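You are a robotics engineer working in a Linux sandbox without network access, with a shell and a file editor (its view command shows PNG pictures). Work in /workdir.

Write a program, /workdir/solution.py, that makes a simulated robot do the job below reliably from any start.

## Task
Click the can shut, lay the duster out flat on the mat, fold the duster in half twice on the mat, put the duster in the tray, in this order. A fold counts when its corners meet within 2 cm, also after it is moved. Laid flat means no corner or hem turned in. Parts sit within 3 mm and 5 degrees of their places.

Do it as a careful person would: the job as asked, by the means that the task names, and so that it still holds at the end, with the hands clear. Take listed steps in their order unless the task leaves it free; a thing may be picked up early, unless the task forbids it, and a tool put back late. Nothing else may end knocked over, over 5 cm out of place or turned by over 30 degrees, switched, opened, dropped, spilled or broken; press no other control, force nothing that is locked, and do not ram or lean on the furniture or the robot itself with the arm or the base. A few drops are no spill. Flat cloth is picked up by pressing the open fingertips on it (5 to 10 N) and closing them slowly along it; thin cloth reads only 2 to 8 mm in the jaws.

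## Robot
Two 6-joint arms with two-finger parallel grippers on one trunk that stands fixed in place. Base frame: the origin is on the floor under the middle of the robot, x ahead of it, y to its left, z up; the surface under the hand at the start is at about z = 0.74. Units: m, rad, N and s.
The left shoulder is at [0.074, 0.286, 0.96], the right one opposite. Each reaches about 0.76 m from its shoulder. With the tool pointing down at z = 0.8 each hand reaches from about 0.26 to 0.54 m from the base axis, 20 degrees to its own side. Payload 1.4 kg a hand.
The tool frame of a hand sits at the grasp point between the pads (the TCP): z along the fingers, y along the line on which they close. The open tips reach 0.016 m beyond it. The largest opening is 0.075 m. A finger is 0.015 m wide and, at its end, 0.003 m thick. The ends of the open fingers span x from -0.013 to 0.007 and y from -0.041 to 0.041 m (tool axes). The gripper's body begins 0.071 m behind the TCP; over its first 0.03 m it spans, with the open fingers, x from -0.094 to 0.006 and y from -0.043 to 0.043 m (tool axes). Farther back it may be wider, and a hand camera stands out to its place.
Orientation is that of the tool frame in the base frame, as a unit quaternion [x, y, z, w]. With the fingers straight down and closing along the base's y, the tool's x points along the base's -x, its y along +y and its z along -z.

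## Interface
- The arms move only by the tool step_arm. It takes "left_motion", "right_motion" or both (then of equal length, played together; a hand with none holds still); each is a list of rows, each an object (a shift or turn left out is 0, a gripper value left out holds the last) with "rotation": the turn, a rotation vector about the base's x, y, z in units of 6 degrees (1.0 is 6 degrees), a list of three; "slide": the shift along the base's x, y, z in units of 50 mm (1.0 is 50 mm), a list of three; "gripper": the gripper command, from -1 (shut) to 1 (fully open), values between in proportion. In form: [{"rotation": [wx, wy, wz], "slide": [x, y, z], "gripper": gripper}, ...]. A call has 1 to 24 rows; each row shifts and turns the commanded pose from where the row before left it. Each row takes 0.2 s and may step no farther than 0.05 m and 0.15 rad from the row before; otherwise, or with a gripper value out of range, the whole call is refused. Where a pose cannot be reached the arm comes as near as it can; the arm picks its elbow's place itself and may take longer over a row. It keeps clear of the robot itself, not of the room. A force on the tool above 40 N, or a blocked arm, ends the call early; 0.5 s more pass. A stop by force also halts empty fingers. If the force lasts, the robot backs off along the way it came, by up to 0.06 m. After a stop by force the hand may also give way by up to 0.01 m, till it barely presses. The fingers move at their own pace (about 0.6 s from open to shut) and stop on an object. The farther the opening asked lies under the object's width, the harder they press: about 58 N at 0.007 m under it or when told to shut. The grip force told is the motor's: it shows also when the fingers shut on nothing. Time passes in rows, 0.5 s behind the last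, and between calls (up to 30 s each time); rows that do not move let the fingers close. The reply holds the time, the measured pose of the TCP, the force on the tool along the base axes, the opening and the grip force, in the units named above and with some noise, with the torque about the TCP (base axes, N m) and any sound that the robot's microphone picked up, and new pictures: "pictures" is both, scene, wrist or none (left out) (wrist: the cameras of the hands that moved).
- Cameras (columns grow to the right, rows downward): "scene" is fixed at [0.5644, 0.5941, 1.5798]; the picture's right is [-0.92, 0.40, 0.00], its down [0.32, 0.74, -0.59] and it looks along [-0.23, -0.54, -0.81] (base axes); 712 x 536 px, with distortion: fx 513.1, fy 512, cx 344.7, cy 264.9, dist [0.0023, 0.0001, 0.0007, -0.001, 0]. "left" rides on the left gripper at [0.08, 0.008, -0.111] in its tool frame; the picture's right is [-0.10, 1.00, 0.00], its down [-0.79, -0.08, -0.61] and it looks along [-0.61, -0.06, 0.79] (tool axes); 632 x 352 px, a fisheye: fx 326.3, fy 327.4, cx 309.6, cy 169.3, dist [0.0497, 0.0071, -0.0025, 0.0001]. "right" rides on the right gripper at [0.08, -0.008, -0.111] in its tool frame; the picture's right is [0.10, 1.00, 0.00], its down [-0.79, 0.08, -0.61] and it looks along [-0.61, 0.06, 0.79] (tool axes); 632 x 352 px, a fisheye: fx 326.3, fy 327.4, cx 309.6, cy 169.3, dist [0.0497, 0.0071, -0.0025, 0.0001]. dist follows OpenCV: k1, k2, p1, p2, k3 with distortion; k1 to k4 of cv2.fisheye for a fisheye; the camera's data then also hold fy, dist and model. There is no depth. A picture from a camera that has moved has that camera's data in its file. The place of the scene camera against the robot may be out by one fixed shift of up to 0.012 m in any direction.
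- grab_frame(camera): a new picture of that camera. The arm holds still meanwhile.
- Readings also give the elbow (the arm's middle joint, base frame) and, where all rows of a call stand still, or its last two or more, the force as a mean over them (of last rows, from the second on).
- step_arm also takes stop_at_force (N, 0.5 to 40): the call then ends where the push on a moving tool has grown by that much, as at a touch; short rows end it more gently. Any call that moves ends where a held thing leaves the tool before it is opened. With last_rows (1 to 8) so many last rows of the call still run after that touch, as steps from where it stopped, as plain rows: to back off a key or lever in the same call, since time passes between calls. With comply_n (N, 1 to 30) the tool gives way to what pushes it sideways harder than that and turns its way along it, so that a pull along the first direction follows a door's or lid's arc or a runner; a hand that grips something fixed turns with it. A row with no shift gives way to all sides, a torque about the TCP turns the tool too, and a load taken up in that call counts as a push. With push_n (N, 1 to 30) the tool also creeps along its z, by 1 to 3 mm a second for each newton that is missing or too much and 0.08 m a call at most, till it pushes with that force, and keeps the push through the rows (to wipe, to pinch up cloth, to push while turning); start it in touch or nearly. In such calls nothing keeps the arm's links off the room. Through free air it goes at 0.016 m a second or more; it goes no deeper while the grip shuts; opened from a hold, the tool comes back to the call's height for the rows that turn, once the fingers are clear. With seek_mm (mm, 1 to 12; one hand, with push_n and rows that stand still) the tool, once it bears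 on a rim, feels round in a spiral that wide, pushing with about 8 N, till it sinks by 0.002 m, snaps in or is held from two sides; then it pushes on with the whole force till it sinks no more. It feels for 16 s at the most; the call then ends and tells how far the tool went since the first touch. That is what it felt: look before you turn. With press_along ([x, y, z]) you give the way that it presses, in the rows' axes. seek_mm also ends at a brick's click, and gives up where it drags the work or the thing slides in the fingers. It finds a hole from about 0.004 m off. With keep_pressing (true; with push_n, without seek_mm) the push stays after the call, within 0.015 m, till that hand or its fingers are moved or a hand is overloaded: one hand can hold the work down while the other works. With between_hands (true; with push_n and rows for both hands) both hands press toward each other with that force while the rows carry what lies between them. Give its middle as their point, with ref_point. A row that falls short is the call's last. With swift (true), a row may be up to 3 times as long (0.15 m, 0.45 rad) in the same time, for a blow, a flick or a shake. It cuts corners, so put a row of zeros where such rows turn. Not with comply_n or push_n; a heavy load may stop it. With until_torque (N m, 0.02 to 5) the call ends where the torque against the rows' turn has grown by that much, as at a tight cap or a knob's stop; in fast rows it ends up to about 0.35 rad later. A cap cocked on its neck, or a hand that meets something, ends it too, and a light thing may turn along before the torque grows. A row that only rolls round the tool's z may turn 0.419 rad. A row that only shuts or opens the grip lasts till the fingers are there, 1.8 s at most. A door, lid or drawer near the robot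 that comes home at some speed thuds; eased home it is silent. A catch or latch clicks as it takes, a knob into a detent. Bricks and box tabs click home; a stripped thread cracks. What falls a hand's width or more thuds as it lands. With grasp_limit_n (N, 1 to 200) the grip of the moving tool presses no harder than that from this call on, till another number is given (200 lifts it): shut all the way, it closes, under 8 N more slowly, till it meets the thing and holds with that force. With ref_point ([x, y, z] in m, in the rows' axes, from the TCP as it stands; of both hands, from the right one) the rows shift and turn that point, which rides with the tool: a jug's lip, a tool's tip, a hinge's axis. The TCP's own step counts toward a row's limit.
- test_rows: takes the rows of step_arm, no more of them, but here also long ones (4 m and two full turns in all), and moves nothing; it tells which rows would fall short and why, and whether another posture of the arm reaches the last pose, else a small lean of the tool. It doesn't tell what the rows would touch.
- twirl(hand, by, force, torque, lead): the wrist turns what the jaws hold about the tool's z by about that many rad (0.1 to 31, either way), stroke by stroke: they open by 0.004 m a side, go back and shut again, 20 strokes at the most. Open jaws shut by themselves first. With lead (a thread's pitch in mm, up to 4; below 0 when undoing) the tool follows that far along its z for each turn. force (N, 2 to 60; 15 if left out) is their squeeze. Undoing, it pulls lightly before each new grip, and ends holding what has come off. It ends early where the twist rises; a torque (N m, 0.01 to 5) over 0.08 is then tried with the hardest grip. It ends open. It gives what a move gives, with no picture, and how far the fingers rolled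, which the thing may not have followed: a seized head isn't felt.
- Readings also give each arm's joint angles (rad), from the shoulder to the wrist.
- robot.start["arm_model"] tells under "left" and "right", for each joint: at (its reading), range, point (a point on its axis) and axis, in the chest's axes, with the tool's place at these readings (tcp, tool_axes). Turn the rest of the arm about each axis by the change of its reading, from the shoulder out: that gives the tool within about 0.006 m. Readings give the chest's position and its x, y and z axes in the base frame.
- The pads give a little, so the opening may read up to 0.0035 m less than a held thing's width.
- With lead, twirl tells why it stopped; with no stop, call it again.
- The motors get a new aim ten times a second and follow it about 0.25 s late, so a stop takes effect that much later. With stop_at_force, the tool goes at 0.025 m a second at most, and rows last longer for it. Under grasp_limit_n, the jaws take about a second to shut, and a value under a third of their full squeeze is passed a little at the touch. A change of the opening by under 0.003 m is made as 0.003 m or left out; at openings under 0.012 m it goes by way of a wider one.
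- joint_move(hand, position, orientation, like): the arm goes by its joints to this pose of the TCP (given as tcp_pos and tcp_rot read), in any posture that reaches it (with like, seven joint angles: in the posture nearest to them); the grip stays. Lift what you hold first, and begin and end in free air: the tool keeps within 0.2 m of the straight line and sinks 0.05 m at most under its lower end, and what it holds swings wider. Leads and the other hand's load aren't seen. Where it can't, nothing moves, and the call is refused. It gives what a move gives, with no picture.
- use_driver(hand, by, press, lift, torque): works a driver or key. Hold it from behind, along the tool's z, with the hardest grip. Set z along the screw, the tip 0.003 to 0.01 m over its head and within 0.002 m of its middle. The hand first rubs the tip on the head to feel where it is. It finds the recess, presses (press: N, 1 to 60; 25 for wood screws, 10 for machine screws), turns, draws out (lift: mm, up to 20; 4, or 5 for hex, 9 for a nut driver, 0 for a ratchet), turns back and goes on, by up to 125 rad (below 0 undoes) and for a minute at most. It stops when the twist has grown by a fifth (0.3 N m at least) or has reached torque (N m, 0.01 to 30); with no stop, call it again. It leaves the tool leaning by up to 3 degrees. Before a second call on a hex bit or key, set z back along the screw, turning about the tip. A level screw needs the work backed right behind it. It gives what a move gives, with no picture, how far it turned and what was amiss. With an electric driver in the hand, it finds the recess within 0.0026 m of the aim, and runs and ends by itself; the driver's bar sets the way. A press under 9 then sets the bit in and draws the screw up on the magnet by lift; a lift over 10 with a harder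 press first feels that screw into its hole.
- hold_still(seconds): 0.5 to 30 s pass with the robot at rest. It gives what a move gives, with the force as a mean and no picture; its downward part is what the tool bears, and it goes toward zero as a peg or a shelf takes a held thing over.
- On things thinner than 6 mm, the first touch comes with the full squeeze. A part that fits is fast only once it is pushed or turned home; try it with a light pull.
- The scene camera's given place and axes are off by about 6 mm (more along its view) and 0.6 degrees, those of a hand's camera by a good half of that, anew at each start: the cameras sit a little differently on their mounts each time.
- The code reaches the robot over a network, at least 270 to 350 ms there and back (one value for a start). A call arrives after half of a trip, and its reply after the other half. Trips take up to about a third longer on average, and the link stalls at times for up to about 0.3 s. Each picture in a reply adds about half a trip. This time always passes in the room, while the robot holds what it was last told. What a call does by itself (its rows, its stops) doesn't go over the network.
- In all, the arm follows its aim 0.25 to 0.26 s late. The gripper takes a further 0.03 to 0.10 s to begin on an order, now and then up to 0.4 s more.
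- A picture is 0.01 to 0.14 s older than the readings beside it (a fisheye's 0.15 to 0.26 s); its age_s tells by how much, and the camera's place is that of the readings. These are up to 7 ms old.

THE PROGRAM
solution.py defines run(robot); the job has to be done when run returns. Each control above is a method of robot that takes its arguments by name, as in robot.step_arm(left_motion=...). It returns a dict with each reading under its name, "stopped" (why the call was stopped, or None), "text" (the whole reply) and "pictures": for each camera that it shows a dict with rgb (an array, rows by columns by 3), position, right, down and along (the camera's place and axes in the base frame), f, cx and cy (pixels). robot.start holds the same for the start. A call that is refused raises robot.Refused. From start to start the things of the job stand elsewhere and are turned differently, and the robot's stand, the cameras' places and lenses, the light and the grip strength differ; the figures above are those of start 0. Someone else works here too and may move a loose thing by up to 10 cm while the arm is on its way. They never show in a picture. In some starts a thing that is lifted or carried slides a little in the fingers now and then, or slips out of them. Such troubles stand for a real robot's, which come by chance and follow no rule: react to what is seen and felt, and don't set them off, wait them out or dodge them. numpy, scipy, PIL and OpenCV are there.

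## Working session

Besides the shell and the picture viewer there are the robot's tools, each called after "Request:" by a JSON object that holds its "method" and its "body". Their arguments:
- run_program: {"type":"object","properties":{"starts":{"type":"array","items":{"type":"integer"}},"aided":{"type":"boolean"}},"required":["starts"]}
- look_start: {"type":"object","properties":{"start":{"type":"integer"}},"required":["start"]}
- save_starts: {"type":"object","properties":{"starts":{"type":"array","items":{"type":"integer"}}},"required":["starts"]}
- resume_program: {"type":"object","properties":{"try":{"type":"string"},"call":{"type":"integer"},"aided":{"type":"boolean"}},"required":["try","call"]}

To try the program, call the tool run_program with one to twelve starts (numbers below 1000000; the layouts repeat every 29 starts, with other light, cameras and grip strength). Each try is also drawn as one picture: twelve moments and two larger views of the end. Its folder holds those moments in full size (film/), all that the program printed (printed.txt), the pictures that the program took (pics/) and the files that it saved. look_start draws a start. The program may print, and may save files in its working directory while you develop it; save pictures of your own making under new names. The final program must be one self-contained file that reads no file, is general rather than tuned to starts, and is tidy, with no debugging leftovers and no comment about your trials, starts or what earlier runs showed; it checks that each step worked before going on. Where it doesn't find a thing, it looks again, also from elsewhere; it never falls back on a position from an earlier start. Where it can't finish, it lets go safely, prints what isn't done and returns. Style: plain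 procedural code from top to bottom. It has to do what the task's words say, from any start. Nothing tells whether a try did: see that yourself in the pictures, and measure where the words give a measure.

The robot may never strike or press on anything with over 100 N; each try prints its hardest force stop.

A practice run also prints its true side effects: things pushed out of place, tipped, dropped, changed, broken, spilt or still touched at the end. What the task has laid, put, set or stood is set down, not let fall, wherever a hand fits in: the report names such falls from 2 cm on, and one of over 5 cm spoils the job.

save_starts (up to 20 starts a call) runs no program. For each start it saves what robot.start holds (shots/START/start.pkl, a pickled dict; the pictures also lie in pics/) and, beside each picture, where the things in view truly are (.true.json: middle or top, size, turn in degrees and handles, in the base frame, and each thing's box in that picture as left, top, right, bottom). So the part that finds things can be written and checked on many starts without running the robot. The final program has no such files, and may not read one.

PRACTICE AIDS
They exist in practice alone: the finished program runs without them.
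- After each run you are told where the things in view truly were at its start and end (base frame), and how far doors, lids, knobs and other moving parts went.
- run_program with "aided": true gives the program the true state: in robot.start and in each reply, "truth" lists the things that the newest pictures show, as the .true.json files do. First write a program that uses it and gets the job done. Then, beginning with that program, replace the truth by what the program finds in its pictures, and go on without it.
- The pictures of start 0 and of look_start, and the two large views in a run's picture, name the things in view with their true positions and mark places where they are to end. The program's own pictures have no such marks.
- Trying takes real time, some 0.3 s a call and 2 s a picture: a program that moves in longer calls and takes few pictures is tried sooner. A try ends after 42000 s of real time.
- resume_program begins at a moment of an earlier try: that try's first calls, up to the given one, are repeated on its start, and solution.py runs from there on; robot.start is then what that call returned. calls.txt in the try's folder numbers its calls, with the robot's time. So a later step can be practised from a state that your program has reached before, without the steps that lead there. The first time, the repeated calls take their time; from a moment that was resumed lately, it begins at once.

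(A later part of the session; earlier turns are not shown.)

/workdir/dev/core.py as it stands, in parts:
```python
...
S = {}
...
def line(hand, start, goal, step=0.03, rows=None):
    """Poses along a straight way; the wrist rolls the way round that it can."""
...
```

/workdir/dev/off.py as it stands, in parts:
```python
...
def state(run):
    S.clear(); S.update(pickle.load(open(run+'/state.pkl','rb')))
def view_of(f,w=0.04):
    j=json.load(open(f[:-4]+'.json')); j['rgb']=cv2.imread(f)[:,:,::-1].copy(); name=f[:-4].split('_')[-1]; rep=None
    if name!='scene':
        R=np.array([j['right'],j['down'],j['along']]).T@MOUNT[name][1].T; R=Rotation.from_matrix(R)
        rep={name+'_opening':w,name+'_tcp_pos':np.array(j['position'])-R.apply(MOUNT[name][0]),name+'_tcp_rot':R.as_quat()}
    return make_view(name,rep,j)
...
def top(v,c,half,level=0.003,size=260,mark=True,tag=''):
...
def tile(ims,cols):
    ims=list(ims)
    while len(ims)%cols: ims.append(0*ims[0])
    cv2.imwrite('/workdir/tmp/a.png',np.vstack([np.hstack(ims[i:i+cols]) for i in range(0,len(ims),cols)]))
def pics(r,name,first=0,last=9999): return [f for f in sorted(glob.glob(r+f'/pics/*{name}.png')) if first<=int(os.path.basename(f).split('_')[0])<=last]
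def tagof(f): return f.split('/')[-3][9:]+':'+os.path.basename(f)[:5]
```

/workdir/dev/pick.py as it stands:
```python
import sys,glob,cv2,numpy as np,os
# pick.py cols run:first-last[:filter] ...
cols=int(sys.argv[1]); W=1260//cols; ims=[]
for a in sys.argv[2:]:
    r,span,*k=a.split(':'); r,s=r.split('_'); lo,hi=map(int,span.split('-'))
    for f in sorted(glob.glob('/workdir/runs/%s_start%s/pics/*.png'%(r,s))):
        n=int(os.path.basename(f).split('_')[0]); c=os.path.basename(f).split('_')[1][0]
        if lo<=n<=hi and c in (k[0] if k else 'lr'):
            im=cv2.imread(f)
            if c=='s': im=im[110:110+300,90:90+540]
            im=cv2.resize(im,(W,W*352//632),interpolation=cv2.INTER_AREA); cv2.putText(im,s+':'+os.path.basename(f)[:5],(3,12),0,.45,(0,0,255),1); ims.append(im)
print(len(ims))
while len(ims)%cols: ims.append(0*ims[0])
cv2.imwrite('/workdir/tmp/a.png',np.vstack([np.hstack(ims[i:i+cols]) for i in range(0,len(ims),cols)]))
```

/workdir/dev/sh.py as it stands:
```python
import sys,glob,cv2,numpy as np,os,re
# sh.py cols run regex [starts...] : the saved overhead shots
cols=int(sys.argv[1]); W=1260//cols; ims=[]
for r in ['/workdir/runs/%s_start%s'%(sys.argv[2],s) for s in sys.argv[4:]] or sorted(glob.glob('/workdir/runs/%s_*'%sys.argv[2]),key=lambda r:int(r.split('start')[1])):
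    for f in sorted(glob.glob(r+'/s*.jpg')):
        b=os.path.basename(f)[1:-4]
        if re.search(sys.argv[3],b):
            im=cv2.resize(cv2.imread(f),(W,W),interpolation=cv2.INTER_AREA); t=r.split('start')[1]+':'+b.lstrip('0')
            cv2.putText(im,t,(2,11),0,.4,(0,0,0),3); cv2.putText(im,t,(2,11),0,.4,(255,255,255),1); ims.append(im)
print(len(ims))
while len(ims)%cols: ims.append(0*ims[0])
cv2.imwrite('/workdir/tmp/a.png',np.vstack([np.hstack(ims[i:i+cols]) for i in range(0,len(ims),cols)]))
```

Request:
{"method": "run_program", "body": {"starts": [7,8,11,12,16,21], "aided": true}}

```text
start 7: the program ran to its end; ended at 425 s after 195 calls; force stops 0; side effects: none; picture: runs/071_start7/film.png
truly, at the start (base frame, m): wax can middle [0.273, -0.023, 0.759], turned -54.0 degrees; wax can lid middle [0.28, -0.162, 0.746], turned -143.0 degrees; duster middle [0.476, 0.008, 0.759], its own corners [[0.417, 0.015, 0.741], [0.408, -0.077, 0.75], [0.525, 0.047, 0.741], [0.432, 0.1, 0.742]], 26% lying open; mat top [0.36, 0.205, 0.74], turned -90.0 degrees; tray top [0.446, 0.475, 0.744], turned -106.0 degrees; crayon middle [0.271, -0.261, 0.748], turned -20.0 degrees; tray middle [0.446, 0.475, 0.755], turned -106.0 degrees
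truly, at the end (base frame, m): wax can middle [0.273, -0.023, 0.759], turned -54.0 degrees; wax can lid middle [0.28, -0.162, 0.746], turned -143.0 degrees; duster middle [0.369, 0.227, 0.743], its own corners [[0.247, 0.355, 0.741], [0.245, 0.08, 0.761], [0.503, 0.093, 0.741], [0.465, 0.386, 0.745]], 87% lying open; mat top [0.36, 0.205, 0.74], turned -90.0 degrees; tray top [0.459, 0.521, 0.744], turned -93.0 degrees; crayon middle [0.271, -0.261, 0.748], turned -20.0 degrees; blue shorts middle [0.375, -0.525, 0.766], its own corners (two of the hem, then the upper outer ends) [[0.403, -0.448, 0.741], [0.411, -0.625, 0.741], [0.37, -0.514, 0.761], [0.4, -0.505, 0.768]], the middle of its top edge [0.415, -0.454, 0.765], 21% lying open; tray middle [0.459, 0.521, 0.755], turned -93.0 degrees

start 8: the program ran to its end; ended at 78 s after 36 calls; force stops 0; side effects: none; picture: runs/071_start8/film.png
truly, at the start (base frame, m): wax can middle [0.249, -0.092, 0.759], turned 94.0 degrees; wax can lid middle [0.342, -0.175, 0.746], turned -155.0 degrees; duster middle [0.476, -0.07, 0.758], its own corners [[0.427, -0.064, 0.741], [0.396, -0.138, 0.756], [0.512, -0.035, 0.741], [0.474, 0.038, 0.743]], 24% lying open; mat top [0.41, 0.155, 0.74], turned -90.0 degrees; tray top [0.421, 0.405, 0.744], turned -70.0 degrees; crayon middle [0.321, -0.311, 0.748], turned -20.0 degrees; tray middle [0.421, 0.405, 0.755], turned -70.0 degrees
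truly, at the end (base frame, m): wax can middle [0.249, -0.092, 0.759], turned 94.0 degrees; wax can lid middle [0.342, -0.175, 0.746], turned -155.0 degrees; duster middle [0.477, -0.083, 0.757], its own corners [[0.427, -0.064, 0.741], [0.389, -0.138, 0.755], [0.512, -0.042, 0.741], [0.474, 0.021, 0.744]], 24% lying open; mat top [0.41, 0.155, 0.74], turned -90.0 degrees; tray top [0.422, 0.477, 0.744], turned -89.0 degrees; crayon middle [0.321, -0.311, 0.748], turned -20.0 degrees; tray middle [0.422, 0.477, 0.755], turned -89.0 degrees; blue shorts middle [0.425, -0.575, 0.766], its own corners (two of the hem, then the upper outer ends) [[0.453, -0.498, 0.741], [0.461, -0.675, 0.741], [0.42, -0.564, 0.761], [0.45, -0.555, 0.768]], the middle of its top edge [0.465, -0.504, 0.765], 21% lying open

start 11: the program ran to its end; ended at 212 s after 116 calls; force stops 0; side effects: none; picture: runs/071_start11/film.png
truly, at the start (base frame, m): wax can middle [0.387, -0.15, 0.759], turned 86.0 degrees; wax can lid middle [0.495, -0.271, 0.746], turned -38.0 degrees; duster middle [0.513, -0.088, 0.757], its own corners [[0.421, -0.098, 0.741], [0.456, -0.155, 0.756], [0.541, -0.003, 0.741], [0.478, -0.008, 0.741]], 22% lying open; mat top [0.46, 0.105, 0.74], turned -90.0 degrees; tray top [0.502, 0.306, 0.744], turned -107.0 degrees; crayon middle [0.371, -0.361, 0.748], turned -20.0 degrees; blue shorts middle [0.475, -0.625, 0.766], its own corners (two of the hem, then the upper outer ends) [[0.503, -0.548, 0.741], [0.511, -0.725, 0.741], [0.47, -0.614, 0.761], [0.5, -0.605, 0.768]], the middle of its top edge [0.515, -0.554, 0.765], 21% lying open; tray middle [0.502, 0.306, 0.755], turned -107.0 degrees
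truly, at the end (base frame, m): wax can middle [0.463, -0.106, 0.759], turned 90.0 degrees; wax can lid middle [0.495, -0.271, 0.746], turned -38.0 degrees; duster middle [0.387, -0.03, 0.755], its own corners [[0.361, -0.155, 0.741], [0.395, 0.0, 0.75], [0.383, 0.084, 0.743], [0.38, 0.043, 0.752]], 23% lying open; mat top [0.46, 0.105, 0.74], turned -90.0 degrees; tray top [0.515, 0.422, 0.744], turned -91.0 degrees; crayon middle [0.371, -0.361, 0.748], turned -20.0 degrees; tray middle [0.515, 0.422, 0.755], turned -91.0 degrees; blue shorts middle [0.475, -0.625, 0.766], its own corners (two of the hem, then the upper outer ends) [[0.503, -0.548, 0.741], [0.511, -0.725, 0.741], [0.47, -0.614, 0.761], [0.5, -0.605, 0.768]], the middle of its top edge [0.515, -0.554, 0.765], 21% lying open

start 12: the program ran to its end; ended at 404 s after 190 calls; force stops 0; side effects: none; picture: runs/071_start12/film.png
truly, at the start (base frame, m): wax can middle [0.394, -0.357, 0.759], turned -124.0 degrees; wax can lid middle [0.324, -0.249, 0.746], turned -170.0 degrees; duster middle [0.512, -0.221, 0.758], its own corners [[0.452, -0.207, 0.741], [0.44, -0.294, 0.755], [0.557, -0.185, 0.743], [0.491, -0.111, 0.744]], 25% lying open; mat top [0.46, 0.005, 0.74], turned -90.0 degrees; tray top [0.453, 0.266, 0.744], turned -116.0 degrees; crayon middle [0.371, -0.461, 0.748], turned -20.0 degrees; tray middle [0.453, 0.266, 0.755], turned -116.0 degrees
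truly, at the end (base frame, m): wax can middle [0.394, -0.357, 0.759], turned -124.0 degrees; wax can lid middle [0.324, -0.249, 0.746], turned -170.0 degrees; duster middle [0.416, 0.009, 0.743], its own corners [[0.3, 0.15, 0.741], [0.324, -0.12, 0.741], [0.558, -0.14, 0.741], [0.552, 0.158, 0.741]], 86% lying open; mat top [0.46, 0.005, 0.74], turned -90.0 degrees; tray top [0.466, 0.322, 0.744], turned -93.0 degrees; crayon middle [0.371, -0.461, 0.748], turned -20.0 degrees; tray middle [0.466, 0.322, 0.755], turned -93.0 degrees

start 16: the program ran to its end; ended at 337 s after 157 calls; force stops 0; side effects: none; picture: runs/071_start16/film.png
truly, at the start (base frame, m): wax can middle [0.38, -0.133, 0.759], turned 4.0 degrees; wax can lid middle [0.343, -0.285, 0.746], turned 61.0 degrees; duster middle [0.525, -0.232, 0.756], its own corners [[0.46, -0.195, 0.741], [0.428, -0.286, 0.751], [0.578, -0.216, 0.741], [0.534, -0.131, 0.741]], 29% lying open; mat top [0.46, 0.055, 0.74], turned -90.0 degrees; tray top [0.555, 0.282, 0.744], turned -115.0 degrees; crayon middle [0.371, -0.411, 0.748], turned -20.0 degrees; tray middle [0.555, 0.282, 0.755], turned -115.0 degrees
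truly, at the end (base frame, m): wax can middle [0.381, -0.135, 0.759], turned 5.0 degrees; wax can lid middle [0.343, -0.285, 0.746], turned 61.0 degrees; duster middle [0.398, 0.036, 0.742], its own corners [[0.264, 0.189, 0.747], [0.26, -0.095, 0.741], [0.523, -0.126, 0.741], [0.553, 0.169, 0.741]], 96% lying open; mat top [0.46, 0.055, 0.74], turned -90.0 degrees; tray top [0.512, 0.374, 0.744], turned -93.0 degrees; crayon middle [0.371, -0.411, 0.748], turned -20.0 degrees; tray middle [0.512, 0.374, 0.755], turned -93.0 degrees; blue shorts middle [0.475, -0.675, 0.766], its own corners (two of the hem, then the upper outer ends) [[0.503, -0.598, 0.741], [0.511, -0.775, 0.741], [0.47, -0.664, 0.761], [0.5, -0.655, 0.768]], the middle of its top edge [0.515, -0.604, 0.765], 21% lying open

start 21: the program ran to its end; ended at 367 s after 168 calls; force stops 0; side effects: none; picture: runs/071_start21/film.png
truly, at the start (base frame, m): wax can middle [0.376, -0.226, 0.759], turned 168.0 degrees; wax can lid middle [0.322, -0.085, 0.746], turned -122.0 degrees; duster middle [0.544, -0.151, 0.762], its own corners [[0.505, -0.119, 0.741], [0.457, -0.181, 0.756], [0.578, -0.111, 0.757], [0.607, -0.052, 0.745]], 21% lying open; mat top [0.41, 0.155, 0.74], turned -90.0 degrees; tray top [0.441, 0.404, 0.744], turned -129.0 degrees; crayon middle [0.321, -0.311, 0.748], turned -20.0 degrees; blue shorts middle [0.425, -0.575, 0.766], its own corners (two of the hem, then the upper outer ends) [[0.453, -0.498, 0.741], [0.461, -0.675, 0.741], [0.42, -0.564, 0.761], [0.45, -0.555, 0.768]], the middle of its top edge [0.465, -0.504, 0.765], 21% lying open; tray middle [0.441, 0.404, 0.755], turned -129.0 degrees
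truly, at the end (base frame, m): wax can middle [0.376, -0.226, 0.759], turned 168.0 degrees; wax can lid middle [0.322, -0.085, 0.746], turned -122.0 degrees; duster middle [0.359, 0.145, 0.743], its own corners [[0.464, 0.154, 0.742], [0.253, 0.034, 0.741], [0.281, 0.282, 0.741], [0.518, 0.254, 0.741]], 67% lying open; mat top [0.41, 0.155, 0.74], turned -90.0 degrees; tray top [0.456, 0.477, 0.744], turned -92.0 degrees; crayon middle [0.321, -0.311, 0.748], turned -20.0 degrees; blue shorts middle [0.425, -0.575, 0.766], its own corners (two of the hem, then the upper outer ends) [[0.453, -0.498, 0.741], [0.461, -0.675, 0.741], [0.42, -0.564, 0.761], [0.45, -0.555, 0.768]], the middle of its top edge [0.465, -0.504, 0.765], 21% lying open; tray middle [0.456, 0.477, 0.755], turned -92.0 degrees
```

```bash
cd /workdir/dev; cat > n.sh <<'P'
#!/bin/bash
# n.sh RUN include-regex [starts]
r=$1; p=$2; shift; shift
for d in $( [ $# -gt 0 ] && for s in "$@"; do echo /workdir/runs/${r}_start$s; done || ls -dv /workdir/runs/${r}_*); do echo "--- ${d##*start}"; grep -E "$p" $d/notes.txt | sed -e 's/array//g; s/np.float64//g; s/, / /g; s/  */ /g; s/\[ /[/g; s/[()]//g' | tr '\n' '|'; echo; done
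P
chmod +x n.sh; ./n.sh 071 'lay|free|before|after|span|along|hang|pinch'; python3 sh.py 7 071 'lay|before|after' 7 8 11
```

```text
--- 7
#1 hang 0.15 [27 23 17 11 7 37] z [17 44 21 7]| pinch left yaw -99 lean -0 z 3.6 o 1.8| pinch left yaw 15 lean -0 z 2.5 o 2.1|#3 hang 0.21 [25 25 28 27 36 37] z [31 32 8 4]|#4 lay F35 0.91 [26 29 27 26 41 35] z [1 1 0 0]|#5 hang 0.20 [25 25 26 25 37 34] z [32 32 8 8]|#6 lay S35 0.92 [26 29 28 27 41 37] z [2 1 0 0]|#7 hang 0.20 [25 24 24 26 36 34] z [32 32 9 7]|#8 lay F65 0.91 [27 27 27 26 41 34] z [2 1 0 0]|#9 hang 0.17 [25 25 27 24 37 35] z [31 32 7 7]|#10 lay F10 0.91 [26 29 28 27 41 37] z [1 1 0 0]|#11 hang 0.19 [25 25 27 25 37 34] z [32 32 8 7]|#12 lay F35 0.91 [26 29 28 27 41 37] z [1 1 0 0]|#13 free 0.93 [27 29 28 27 42 37] z [1 1 0 0]|#14 before 0.96 [28 30 28 28 42 38] z [0 1 0 0]|== along 0.026 t=250| pinch right yaw -265 lean -0 z 2.0 o 2.3| pinch left yaw -85 lean -0 z 2.8 o 2.1|span 0.265|#15 hang 0.08 [28 23 29 22 38 34] z [31 29 6 8]|#16 lay S90 0.90 [29 27 29 25 39 39] z [1 0 0 0]|#17 hang 0.07 [28 23 29 23 38 34] z [30 29 6 7]|#18 lay F90 0.88 [29 28 28 24 39 37] z [1 0 0 0]|#19 after 0.026 0.95 [29 30 28 24 39 39] z [0 1 0 0]|#20 before 0.95 [29 30 28 24 39 39] z [0 1 0 0]|== along 0.014 t=332| pinch right yaw 87 lean -0 z 1.3 o 2.1| pinch left yaw -93 lean -0 z 2.6 o 2.6|span 0.263|#21 hang 0.10 [28 28 28 22 37 37] z [32 33 5 11]|#22 lay S90 0.87 [28 27 28 21 37 36] z [3 3 0 0]|#23 hang 0.11 [28 28 28 22 38 37] z [32 33 5 10]|#24 lay F90 0.81 [28 24 30 20 35 36] z [3 4 0 0]|#25 after 0.014 0.87 [28 26 30 22 37 38] z [0 2 0 1]|
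--- 8
 pinch right yaw 31 lean 5 z 6.7 o 0.0|
--- 11
 pinch right yaw 27 lean 7 z 7.5 o 2.7|#1 hang 0.10 [13 10 17 11 23 8] z [37 25 15 29]|
--- 12
#1 hang 0.16 [27 24 14 13 2 38] z [17 44 19 7]| pinch left yaw -108 lean -0 z -0.1 o 2.3| pinch left yaw 11 lean -0 z -1.8 o 2.0|#3 hang 0.22 [25 25 27 22 34 36] z [33 33 8 11]|#4 lay F35 0.92 [27 29 30 28 41 40] z [1 1 0 0]|#5 hang 0.18 [25 25 27 22 35 35] z [32 33 7 10]|#6 lay S35 0.91 [27 29 30 28 41 39] z [1 1 0 0]|#7 hang 0.18 [24 25 26 23 36 33] z [32 33 7 9]|#8 lay F65 0.87 [27 27 30 27 40 38] z [1 1 0 0]|#9 hang 0.16 [25 25 29 24 35 37] z [32 33 8 9]|#10 lay F10 0.93 [26 29 30 29 41 40] z [1 1 0 0]|#11 hang 0.17 [24 24 29 23 35 36] z [32 33 9 9]|#12 lay F35 0.86 [27 27 30 25 39 37] z [1 1 0 0]|#13 free 0.89 [28 27 30 25 40 38] z [1 1 0 0]|#14 before 0.91 [28 28 30 25 40 38] z [1 1 0 0]|== along 0.014 t=237| pinch right yaw -270 lean -0 z 0.8 o 2.3| pinch left yaw -90 lean -0 z 0.0 o 2.2|span 0.268|#15 hang 0.12 [27 28 30 27 40 39] z [33 33 6 6]|#16 lay S90 0.92 [28 26 30 27 40 38] z [3 3 0 0]|#17 hang 0.12 [27 28 30 27 40 39] z [33 33 6 6]|#18 lay F90 0.86 [27 23 30 24 38 36] z [3 3 0 0]|#19 after 0.014 0.91 [28 26 30 26 39 38] z [1 1 0 0]|#20 before 0.91 [28 26 30 26 39 38] z [1 1 0 0]|== along 0.026 t=321| pinch right yaw 87 lean -0 z 1.7 o 2.2| pinch left yaw -93 lean -0 z 0.7 o 2.2|span 0.267|#21 hang 0.12 [27 21 30 22 37 34] z [31 29 8 9]|#22 lay S90 0.82 [27 23 30 24 38 36] z [1 0 0 0]|#23 hang 0.10 [27 21 30 22 36 34] z [31 29 8 9]|#24 lay F90 0.83 [27 23 30 25 38 36] z [1 0 0 0]|#25 after 0.026 0.86 [27 23 30 25 39 36] z [0 0 0 0]|
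--- 16
#1 hang 0.17 [25 22 17 16 4 36] z [18 43 22 9]| pinch left yaw -102 lean -0 z 0.6 o 1.5| pinch left yaw 13 lean -0 z 0.4 o 1.9|#3 hang 0.21 [26 22 27 26 34 36] z [31 33 11 6]|#4 lay F35 0.90 [27 28 26 25 41 33] z [1 1 0 0]|#5 hang 0.21 [25 22 27 25 35 35] z [32 33 11 7]|#6 lay S35 0.90 [26 28 30 29 40 39] z [2 1 0 0]|#7 hang 0.19 [26 22 27 25 35 36] z [32 33 11 7]|#8 lay F65 0.88 [27 26 30 28 40 38] z [1 2 0 0]|#9 hang 0.18 [26 23 29 25 36 36] z [32 33 10 7]|#10 lay F10 0.93 [26 29 28 27 40 38] z [1 2 0 0]|#11 hang 0.21 [26 24 27 23 36 34] z [32 32 9 9]|#12 lay F35 0.91 [27 27 29 27 41 37] z [1 2 0 0]|#13 free 0.94 [28 28 29 28 41 38] z [1 1 0 0]|#14 before 0.96 [28 29 29 27 41 39] z [1 1 0 0]|== along 0.014 t=246| pinch right yaw 90 lean -0 z -0.2 o 2.5|#15 before 0.97 [28 28 30 29 41 39] z [1 0 0 0]|== along 0.026 t=287| pinch right yaw -268 lean -0 z 0.9 o 2.2|
--- 21
#1 hang 0.15 [25 23 14 12 2 36] z [20 45 21 9]| pinch left yaw -102 lean -0 z -0.7 o 2.1| pinch left yaw 14 lean -0 z -1.1 o 1.8|#3 hang 0.15 [23 25 25 18 27 35] z [15 34 32 8]|#4 lay F35 0.64 [25 25 28 11 24 36] z [0 2 2 1]|#5 hang 0.15 [26 25 24 12 24 36] z [12 33 32 8]|#6 lay S35 0.65 [26 25 28 11 26 35] z [0 2 2 1]|#7 hang 0.14 [26 25 25 12 26 35] z [10 33 33 8]|#8 lay F65 0.63 [25 26 24 7 26 29] z [0 1 1 0]|#9 hang 0.13 [25 24 24 10 21 35] z [14 34 32 8]|#10 lay F10 0.63 [26 24 24 6 24 31] z [0 2 2 0]|#11 hang 0.13 [25 25 24 11 24 34] z [11 33 32 8]|#12 lay F35 0.64 [27 25 25 6 26 31] z [0 2 1 0]|#13 free 0.66 [27 26 25 6 26 32] z [0 1 0 0]|#14 before 0.66 [27 26 25 6 26 32] z [0 1 0 0]|== along 0.026 t=234| pinch right yaw -266 lean -0 z -1.4 o 3.6| pinch left yaw -86 lean -0 z 3.8 o 2.1|span 0.240|#15 hang 0.11 [22 26 23 10 20 32] z [14 32 31 8]|#16 lay S90 0.61 [24 26 25 11 23 34] z [0 1 1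 0]|#17 hang 0.10 [22 26 23 11 21 32] z [14 32 31 8]|#18 lay F90 0.62 [24 26 25 11 24 34] z [0 2 1 0]|#19 after 0.026 0.67 [26 25 25 11 24 36] z [0 0 0 0]|#20 before 0.67 [26 25 25 11 24 36] z [0 0 0 0]|== along 0.014 t=319| pinch right yaw 85 lean -0 z 1.1 o 5.2|
13
```

View /workdir/tmp/a.png

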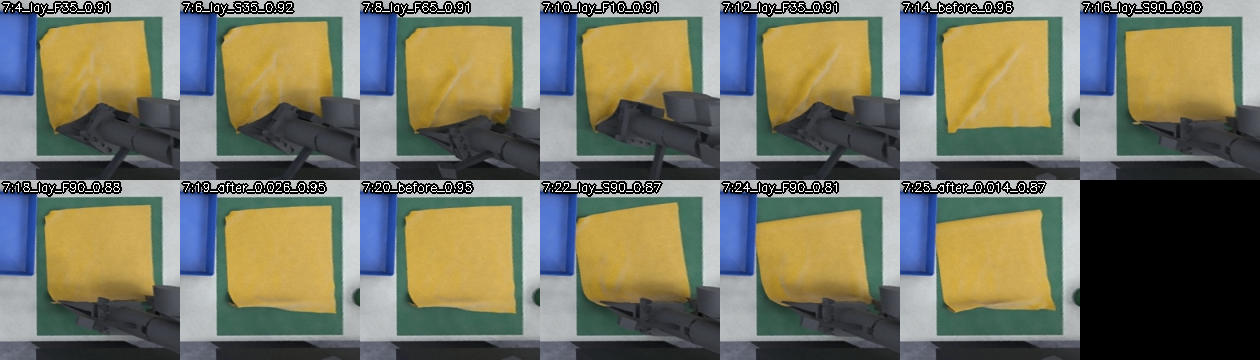

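```bash
cd /workdir/dev; python3 sh.py 6 071 'lay|free|after' 12 21; cp ../tmp/a.png ../tmp/b.png; grep -B1 -A2 "^[0-9]* lay_variant" ../runs/071_start12/log.txt | cut -c1-200 | head -5; awk '{print $2}' ../runs/071_start12/calls.txt | sed -n '76,92p' | tr '\n' ' '; python3 pick.py 4 071_12:140-260:lr
```

```text
21
147 sweep<lay_variant l [405 126 327] d[ 0  2 22] y-33 p31 r4.2 f[-1  0 -2] o2.0 r [ 407 -119  324] d[-2 -3  9] y35 p26 r-3.2 f[ 1  0 -1] o1.1  
149 lay_variant<run l [512 129 122] d[-6 -1 10] y-35 p15 r4.2 f[-1  0  0] o2.0 r [ 510 -119  125] d[-5 -3 -6] y36 p11 r-3.0 f[0 1 0] o1.1  
152 sweep<lay_variant l [292 138   4] d[ 4 -8 18] y-35 p-2 r0.4 f[ 3  0 -2] o2.0 r [ 297 -129    8] d[-2  5 -1] y35 p-1 r-0.7 f[3 0 3] o1.1  
156 sweep<lay_variant l [321 123 146] d[ 4 -2 22] y-34 p-1 r0.5 f[ 0  0 -1] o2.0 r [ 322 -117  140] d[3 2 9] y35 p-1 r-0.8 f[ 0  1 -1] o0.9  
--
166.3 169.1 169.4 172.3 175.1 175.4 177.7 181.0 181.2 184.3 187.3 187.6 190.0 193.2 193.5 196.4 199.3 15
```

View /workdir/tmp/b.png

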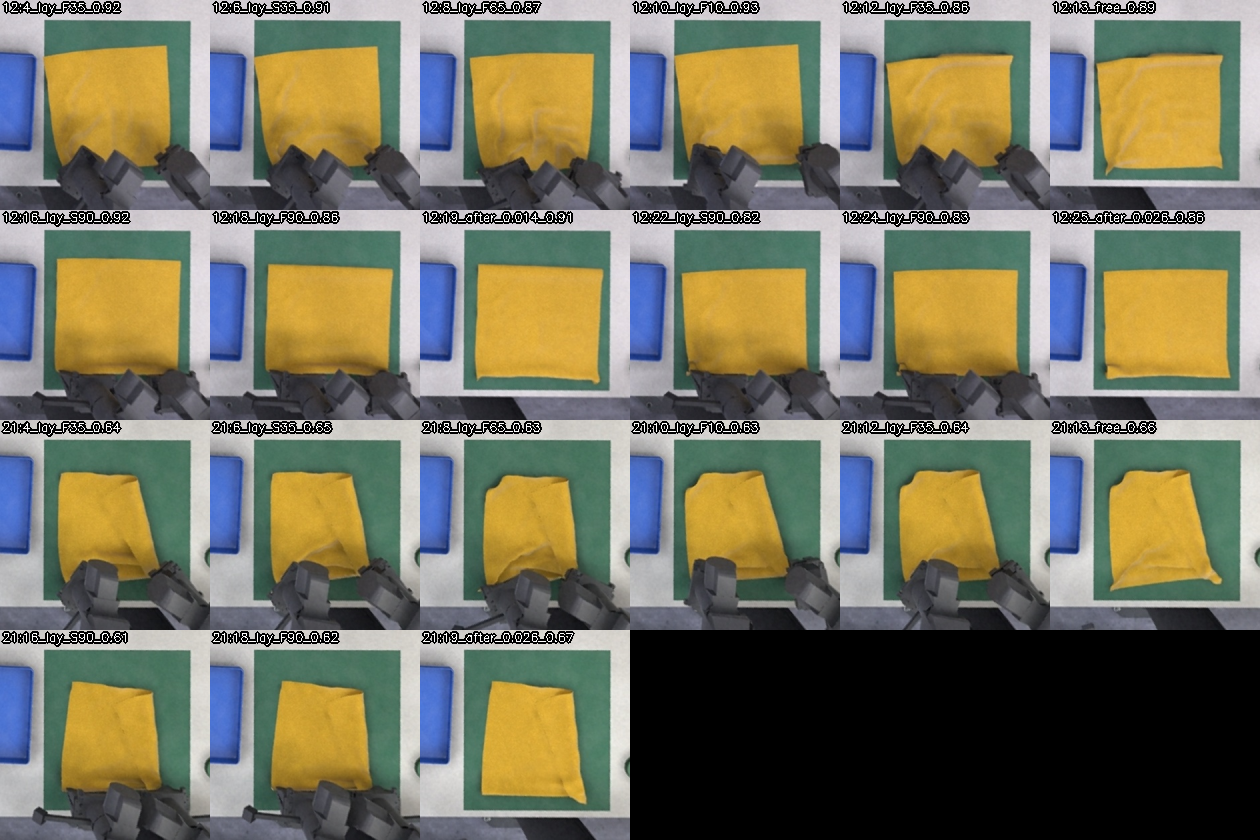

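```bash
cd /workdir/dev; ls ../runs/071_start21/pics/*.png | xargs -n1 basename | sed 's/.png//' | tr '\n' ' '; python3 - <<'P'
import cv2,glob,numpy as np,os
fs=sorted(glob.glob('../runs/071_start21/pics/*.png'))
fs=[f for f in fs if 40<int(os.path.basename(f)[:3])<100][:9]
ims=[]
for f in fs:
    im=cv2.resize(cv2.imread(f),(420,300),interpolation=cv2.INTER_AREA); cv2.putText(im,os.path.basename(f),(3,12),0,.45,(0,0,255),1); ims.append(im)
while len(ims)%3: ims.append(0*ims[0])
cv2.imwrite('../tmp/a.png',np.vstack([np.hstack(ims[i:i+3]) for i in range(0,len(ims),3)]))
P
```

```text
000_left 000_right 000_scene 002_scene 003_left 003_right 004_left 004_right 006_left 006_right 007_left 007_right 010_scene 011_scene 025_scene 027_scene 028_right 029_right 031_right 052_scene 057_left 075_left 077_scene 078_left 091_scene 094_scene 097_scene 102_scene 105_scene 108_scene 111_scene 114_scene 117_scene 120_scene 125_scene 126_scene 130_scene 131_scene 132_right 144_left 152_left 152_right 156_scene 160_scene 163_scene 166_scene 167_left 167_right 169_left 169_right 171_scene 173_scene 174_scene 175_right 186_left 188_left 
```

View /workdir/tmp/a.png

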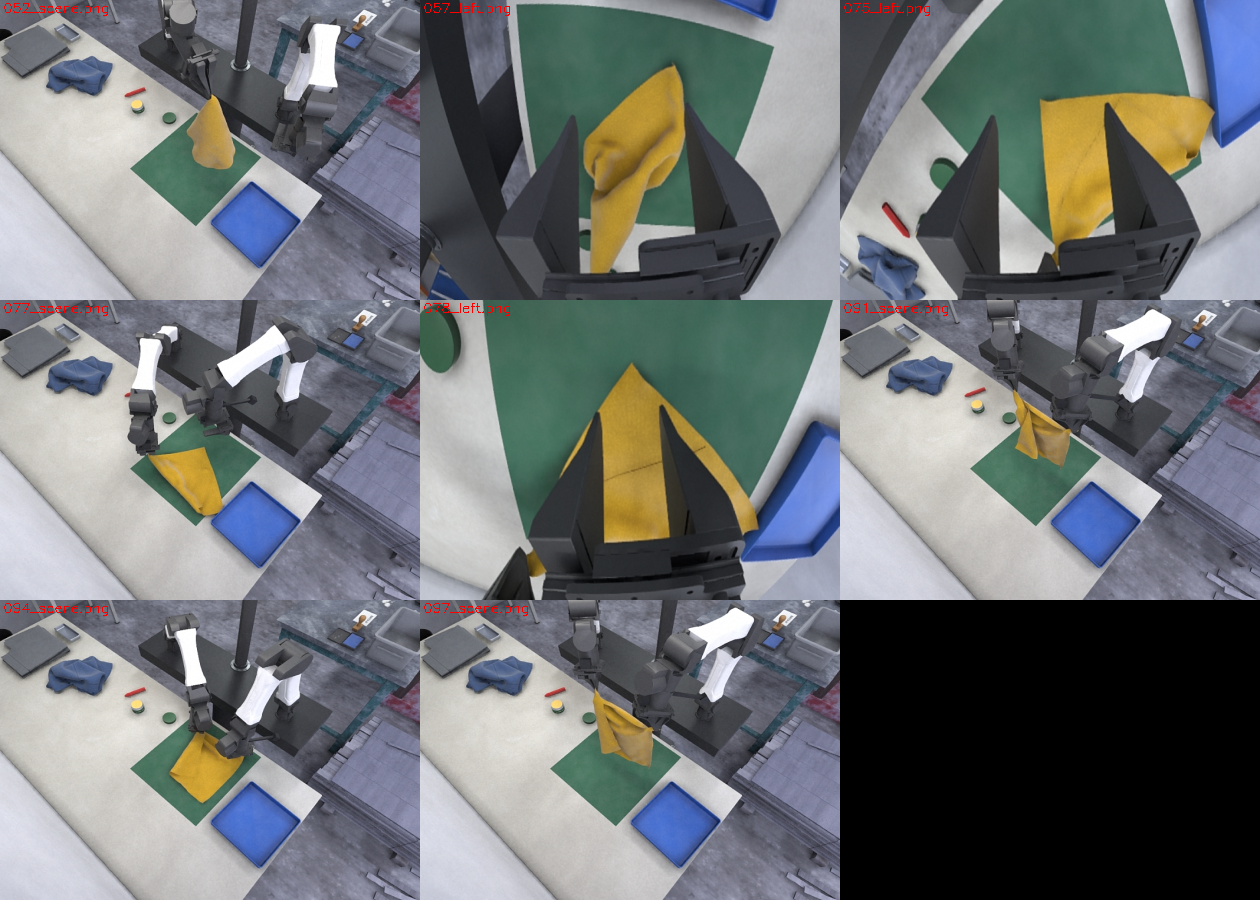

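```bash
cd /workdir/dev; ./n.sh 070 '^hang open.*\[\[|^back|^down|^over open|^released|truly open.*\[\[|^open|^scooped|^stowed' 1 3 9 16 28 | sed -e 's/ open [0-9.]* top [0-9.]*//g; s/\]\] \[[0-9 ]*\]/]]/g; s/|/\n/g'; grep -A14 "take_corner\|fold_again" ../runs/070_start9/log.txt | tail -0; tail -8 ../runs/070_start9/log.txt | cut -c1-150
```

```text
--- 1
hang [[274 190 314] [278 -64 329] [287 -58 53] [290 224 77]]
back [[352 192 42] [357 -62 54] [306 -73 1] [333 221 2]]
down [[336 203 16] [319 -46 26] [306 -73 1] [333 221 2]]
over [[332 214 7] [318 -58 15] [307 -73 1] [333 221 2]]
released [[324 212 10] [308 -67 15] [305 -73 1] [332 221 3]]
 truly [[323 212 10] [304 -72 9] [304 -74 1] [332 222 2]]
open [[313 197 4] [361 187 54] [362 183 54] [327 209 2]]
 truly [[313 197 4] [360 185 36] [357 160 47] [327 209 2]]
scooped [[333 195 12] [357 180 37] [349 179 54] [345 194 15]]
down [[414 422 25] [447 409 58] [439 405 75] [423 423 27]]
open [[412 428 11] [440 441 51] [430 431 58] [421 433 5]]
stowed [[410 429 11] [455 456 5] [430 463 5] [419 434 5]]

--- 3
hang [[272 -120 325] [299 -153 92] [292 137 67] [280 144 319]]
back [[377 -120 34] [358 -157 1] [332 134 1] [386 143 42]]
down [[358 -138 26] [358 -157 1] [332 134 1] [340 114 13]]
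over [[356 -148 19] [358 -157 1] [331 135 1] [338 125 5]]
released [[354 -156 13] [358 -157 1] [331 135 1] [336 126 3]]
 truly [[353 -154 11] [357 -157 1] [331 135 1] [327 125 1]]
open [[330 150 1] [338 129 25] [337 131 1] [333 126 2]]
 truly [[330 151 1] [333 136 15] [336 131 1] [333 126 2]]
scooped [[338 125 10] [346 134 28] [336 129 1] [334 124 2]]
down [[357 356 45] [364 358 63] [360 125 1] [368 158 2]]
open [[345 378 5] [339 369 12] [360 125 1] [369 158 3]]
stowed [[344 379 5] [338 369 10] [360 125 1] [369 158 3]]

--- 9
hang [[269 281 328] [281 42 320] [284 56 52] [347 324 99]]
back [[355 295 51] [361 39 40] [315 37 4] [350 326 1]]
down [[353 303 23] [324 55 12] [315 38 3] [350 326 1]]
over [[353 315 18] [318 49 4] [313 37 1] [349 327 1]]
released [[342 310 17] [319 36 3] [314 24 3] [344 320 1]]
 truly [[341 310 16] [317 30 3] [314 24 1] [344 320 1]]

--- 16
hang [[270 196 326] [274 -63 328] [248 -46 42] [285 238 77]]
back [[353 196 49] [350 -64 54] [285 -63 2] [326 232 8]]
down [[327 209 23] [291 -41 25] [283 -63 2] [326 232 8]]
over [[328 221 16] [291 -50 20] [280 -64 2] [325 230 8]]
released [[324 222 12] [288 -62 8] [279 -64 2] [324 230 4]]
 truly [[323 222 12] [286 -64 6] [278 -65 2] [323 230 4]]
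open [[325 229 11] [324 220 8] [328 218 11] [325 235 3]]
 truly [[324 230 8] [322 219 6] [325 218 8] [325 236 3]]
scooped [[329 216 14] [323 212 24] [326 207 28] [331 225 2]]
down [[461 422 16] [459 413 44] [463 407 48] [485 350 5]]
open [[454 412 13] [451 424 21] [450 422 25] [485 350 5]]
stowed [[452 410 5] [446 422 8] [445 419 8] [484 350 5]]

--- 28
hang [[276 139 328] [270 -119 326] [293 -103 41] [357 175 81]]
back [[353 138 51] [350 -119 51] [293 -118 1] [327 176 1]]
down [[329 152 24] [300 -95 24] [292 -117 1] [325 176 1]]
over [[327 165 16] [298 -107 13] [295 -119 1] [325 178 1]]
released [[329 169 23] [293 -107 10] [294 -118 1] [326 178 1]]
 truly [[325 168 21] [292 -108 10] [294 -118 1] [325 178 1]]
open [[327 174 16] [315 179 11] [320 176 20] [324 179 1]]
 truly [[321 176 5] [311 178 3] [318 177 9] [324 179 1]]
scooped [[334 153 13] [330 164 20] [333 161 25] [337 157 12]]
down [[384 360 45] [379 369 52] [384 366 58] [383 361 40]]
open [[358 375 6] [357 381 8] [359 374 10] [357 374 5]]
stowed [[356 375 6] [356 381 7] [358 374 9] [355 373 5]]

444 release<fold_once l [348 324  54] d[1 2 8] y-42 p0 r-0.9 f[ 0 -1 -2] o16.4 r [312  31  55] d[ 5  2 27] y28 p0 r-0.3 f[ 1  1 -2] o15.7  
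447 travel<pat l [355 318  54] d[ 3 -1 -4] y-51 p0 r-0.6 f[-3  0  0] o0.0 r [325  39  45] d[0 4 5] y38 p1 r0.2 f[-2 -2  0] o0.0  
449 settle<pat l [356 318  41] d[ 4 -2 -3] y-51 p0 r-0.7 f[-4  1  0] o0.0 r [326  40  43] d[-1  6  4] y38 p2 r0.1 f[-4 -4  0] o0.0  
452 pat<fold_once l [365 318   1] d[ -5  -2 -12] y-51 p1 r0.1 f[-2  0 11] o0.0  
456 pat<fold_once r [331  47   2] d[ -6  -2 -13] y38 p3 r0.4 f[ 0 -1  6] o0.0  
458 pat<fold_once l [363 318  58] d[-2 -2 11] y-51 p0 r-0.2 f[ 0  0 -2] o0.0 r [326  40  46] d[ 0  5 23] y38 p1 r-0.0 f[ 1 -1 -1] o0.0  
462 travel<park l [221 411 218] d[-1 -1 12] y19 p-1 r0.1 f[ 2 -1 -2] o75.0 r [ 221 -410  217] d[-1  0 13] y-20 p2 r-0.9 f[-1  1 -1] o74.8  
466 travel<park l [221 411 218] d[-1 -1 12] y19 p-1 r0.1 f[-1  0 -2] o75.0 r [ 220 -411  229] d[0 1 1] y-20 p2 r-0.8 f[-1  2 -2] o74.8  
```

```bash
cd /workdir/dev; python3 - <<'P'
import cv2,glob,numpy as np,os
ims=[]
for s in (1,16,28):
    fs=[f for f in sorted(glob.glob('../runs/070_start%d/pics/*left.png'%s))]
    n={1:14,16:13,28:14}[s]; fs=fs[-n:]
    for f in [fs[k] for k in (0,1,2,-8,-7,-6,-2,-1)]:
        im=cv2.resize(cv2.imread(f)[0:300,60:570],(315,185),interpolation=cv2.INTER_AREA); cv2.putText(im,'%d:'%s+os.path.basename(f)[:3],(3,12),0,.45,(0,0,255),1); ims.append(im)
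cv2.imwrite('../tmp/a.png',np.vstack([np.hstack(ims[i:i+4]) for i in range(0,len(ims),4)]))
P
```

```text
(no output)
```

View /workdir/tmp/a.png

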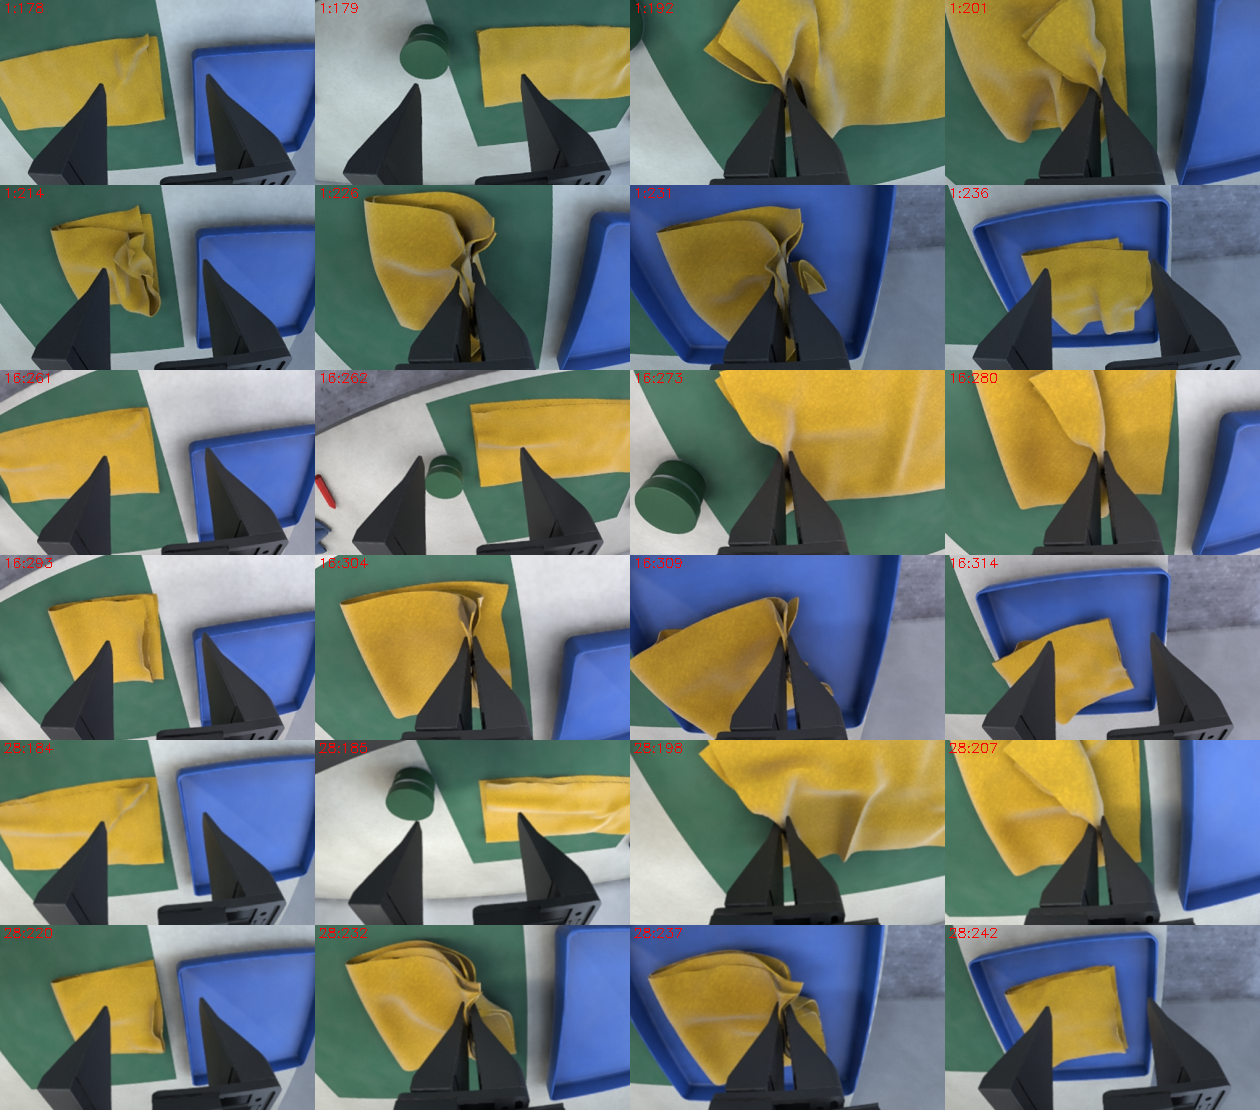

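```bash
cd /workdir/dev; cat > t10.py <<'P'
exec(open('off.py').read())
ims=[]
for s in (3,16,28):
    r='/workdir/runs/070_start%d'%s; state(r); fs=pics(r,'left')
    c=np.array([0.39,S['mat'][1]+0.06])
    for k,l,w in ((-13 if s!=28 else -14,0.003,0.075),(-8,0.008,0.004),(-7,0.006,0.07)):
        v=view_of(fs[k],w); im=top(v,c,0.14,l,420,False,tagof(fs[k]))
        for g in range(0,420,30): cv2.line(im,(g,0),(g,420),(255,255,255) if g==210 else (90,90,90),1)
        ims.append(im)
tile(ims,3)
P
python3 t10.py
```

```text
(no output)
```

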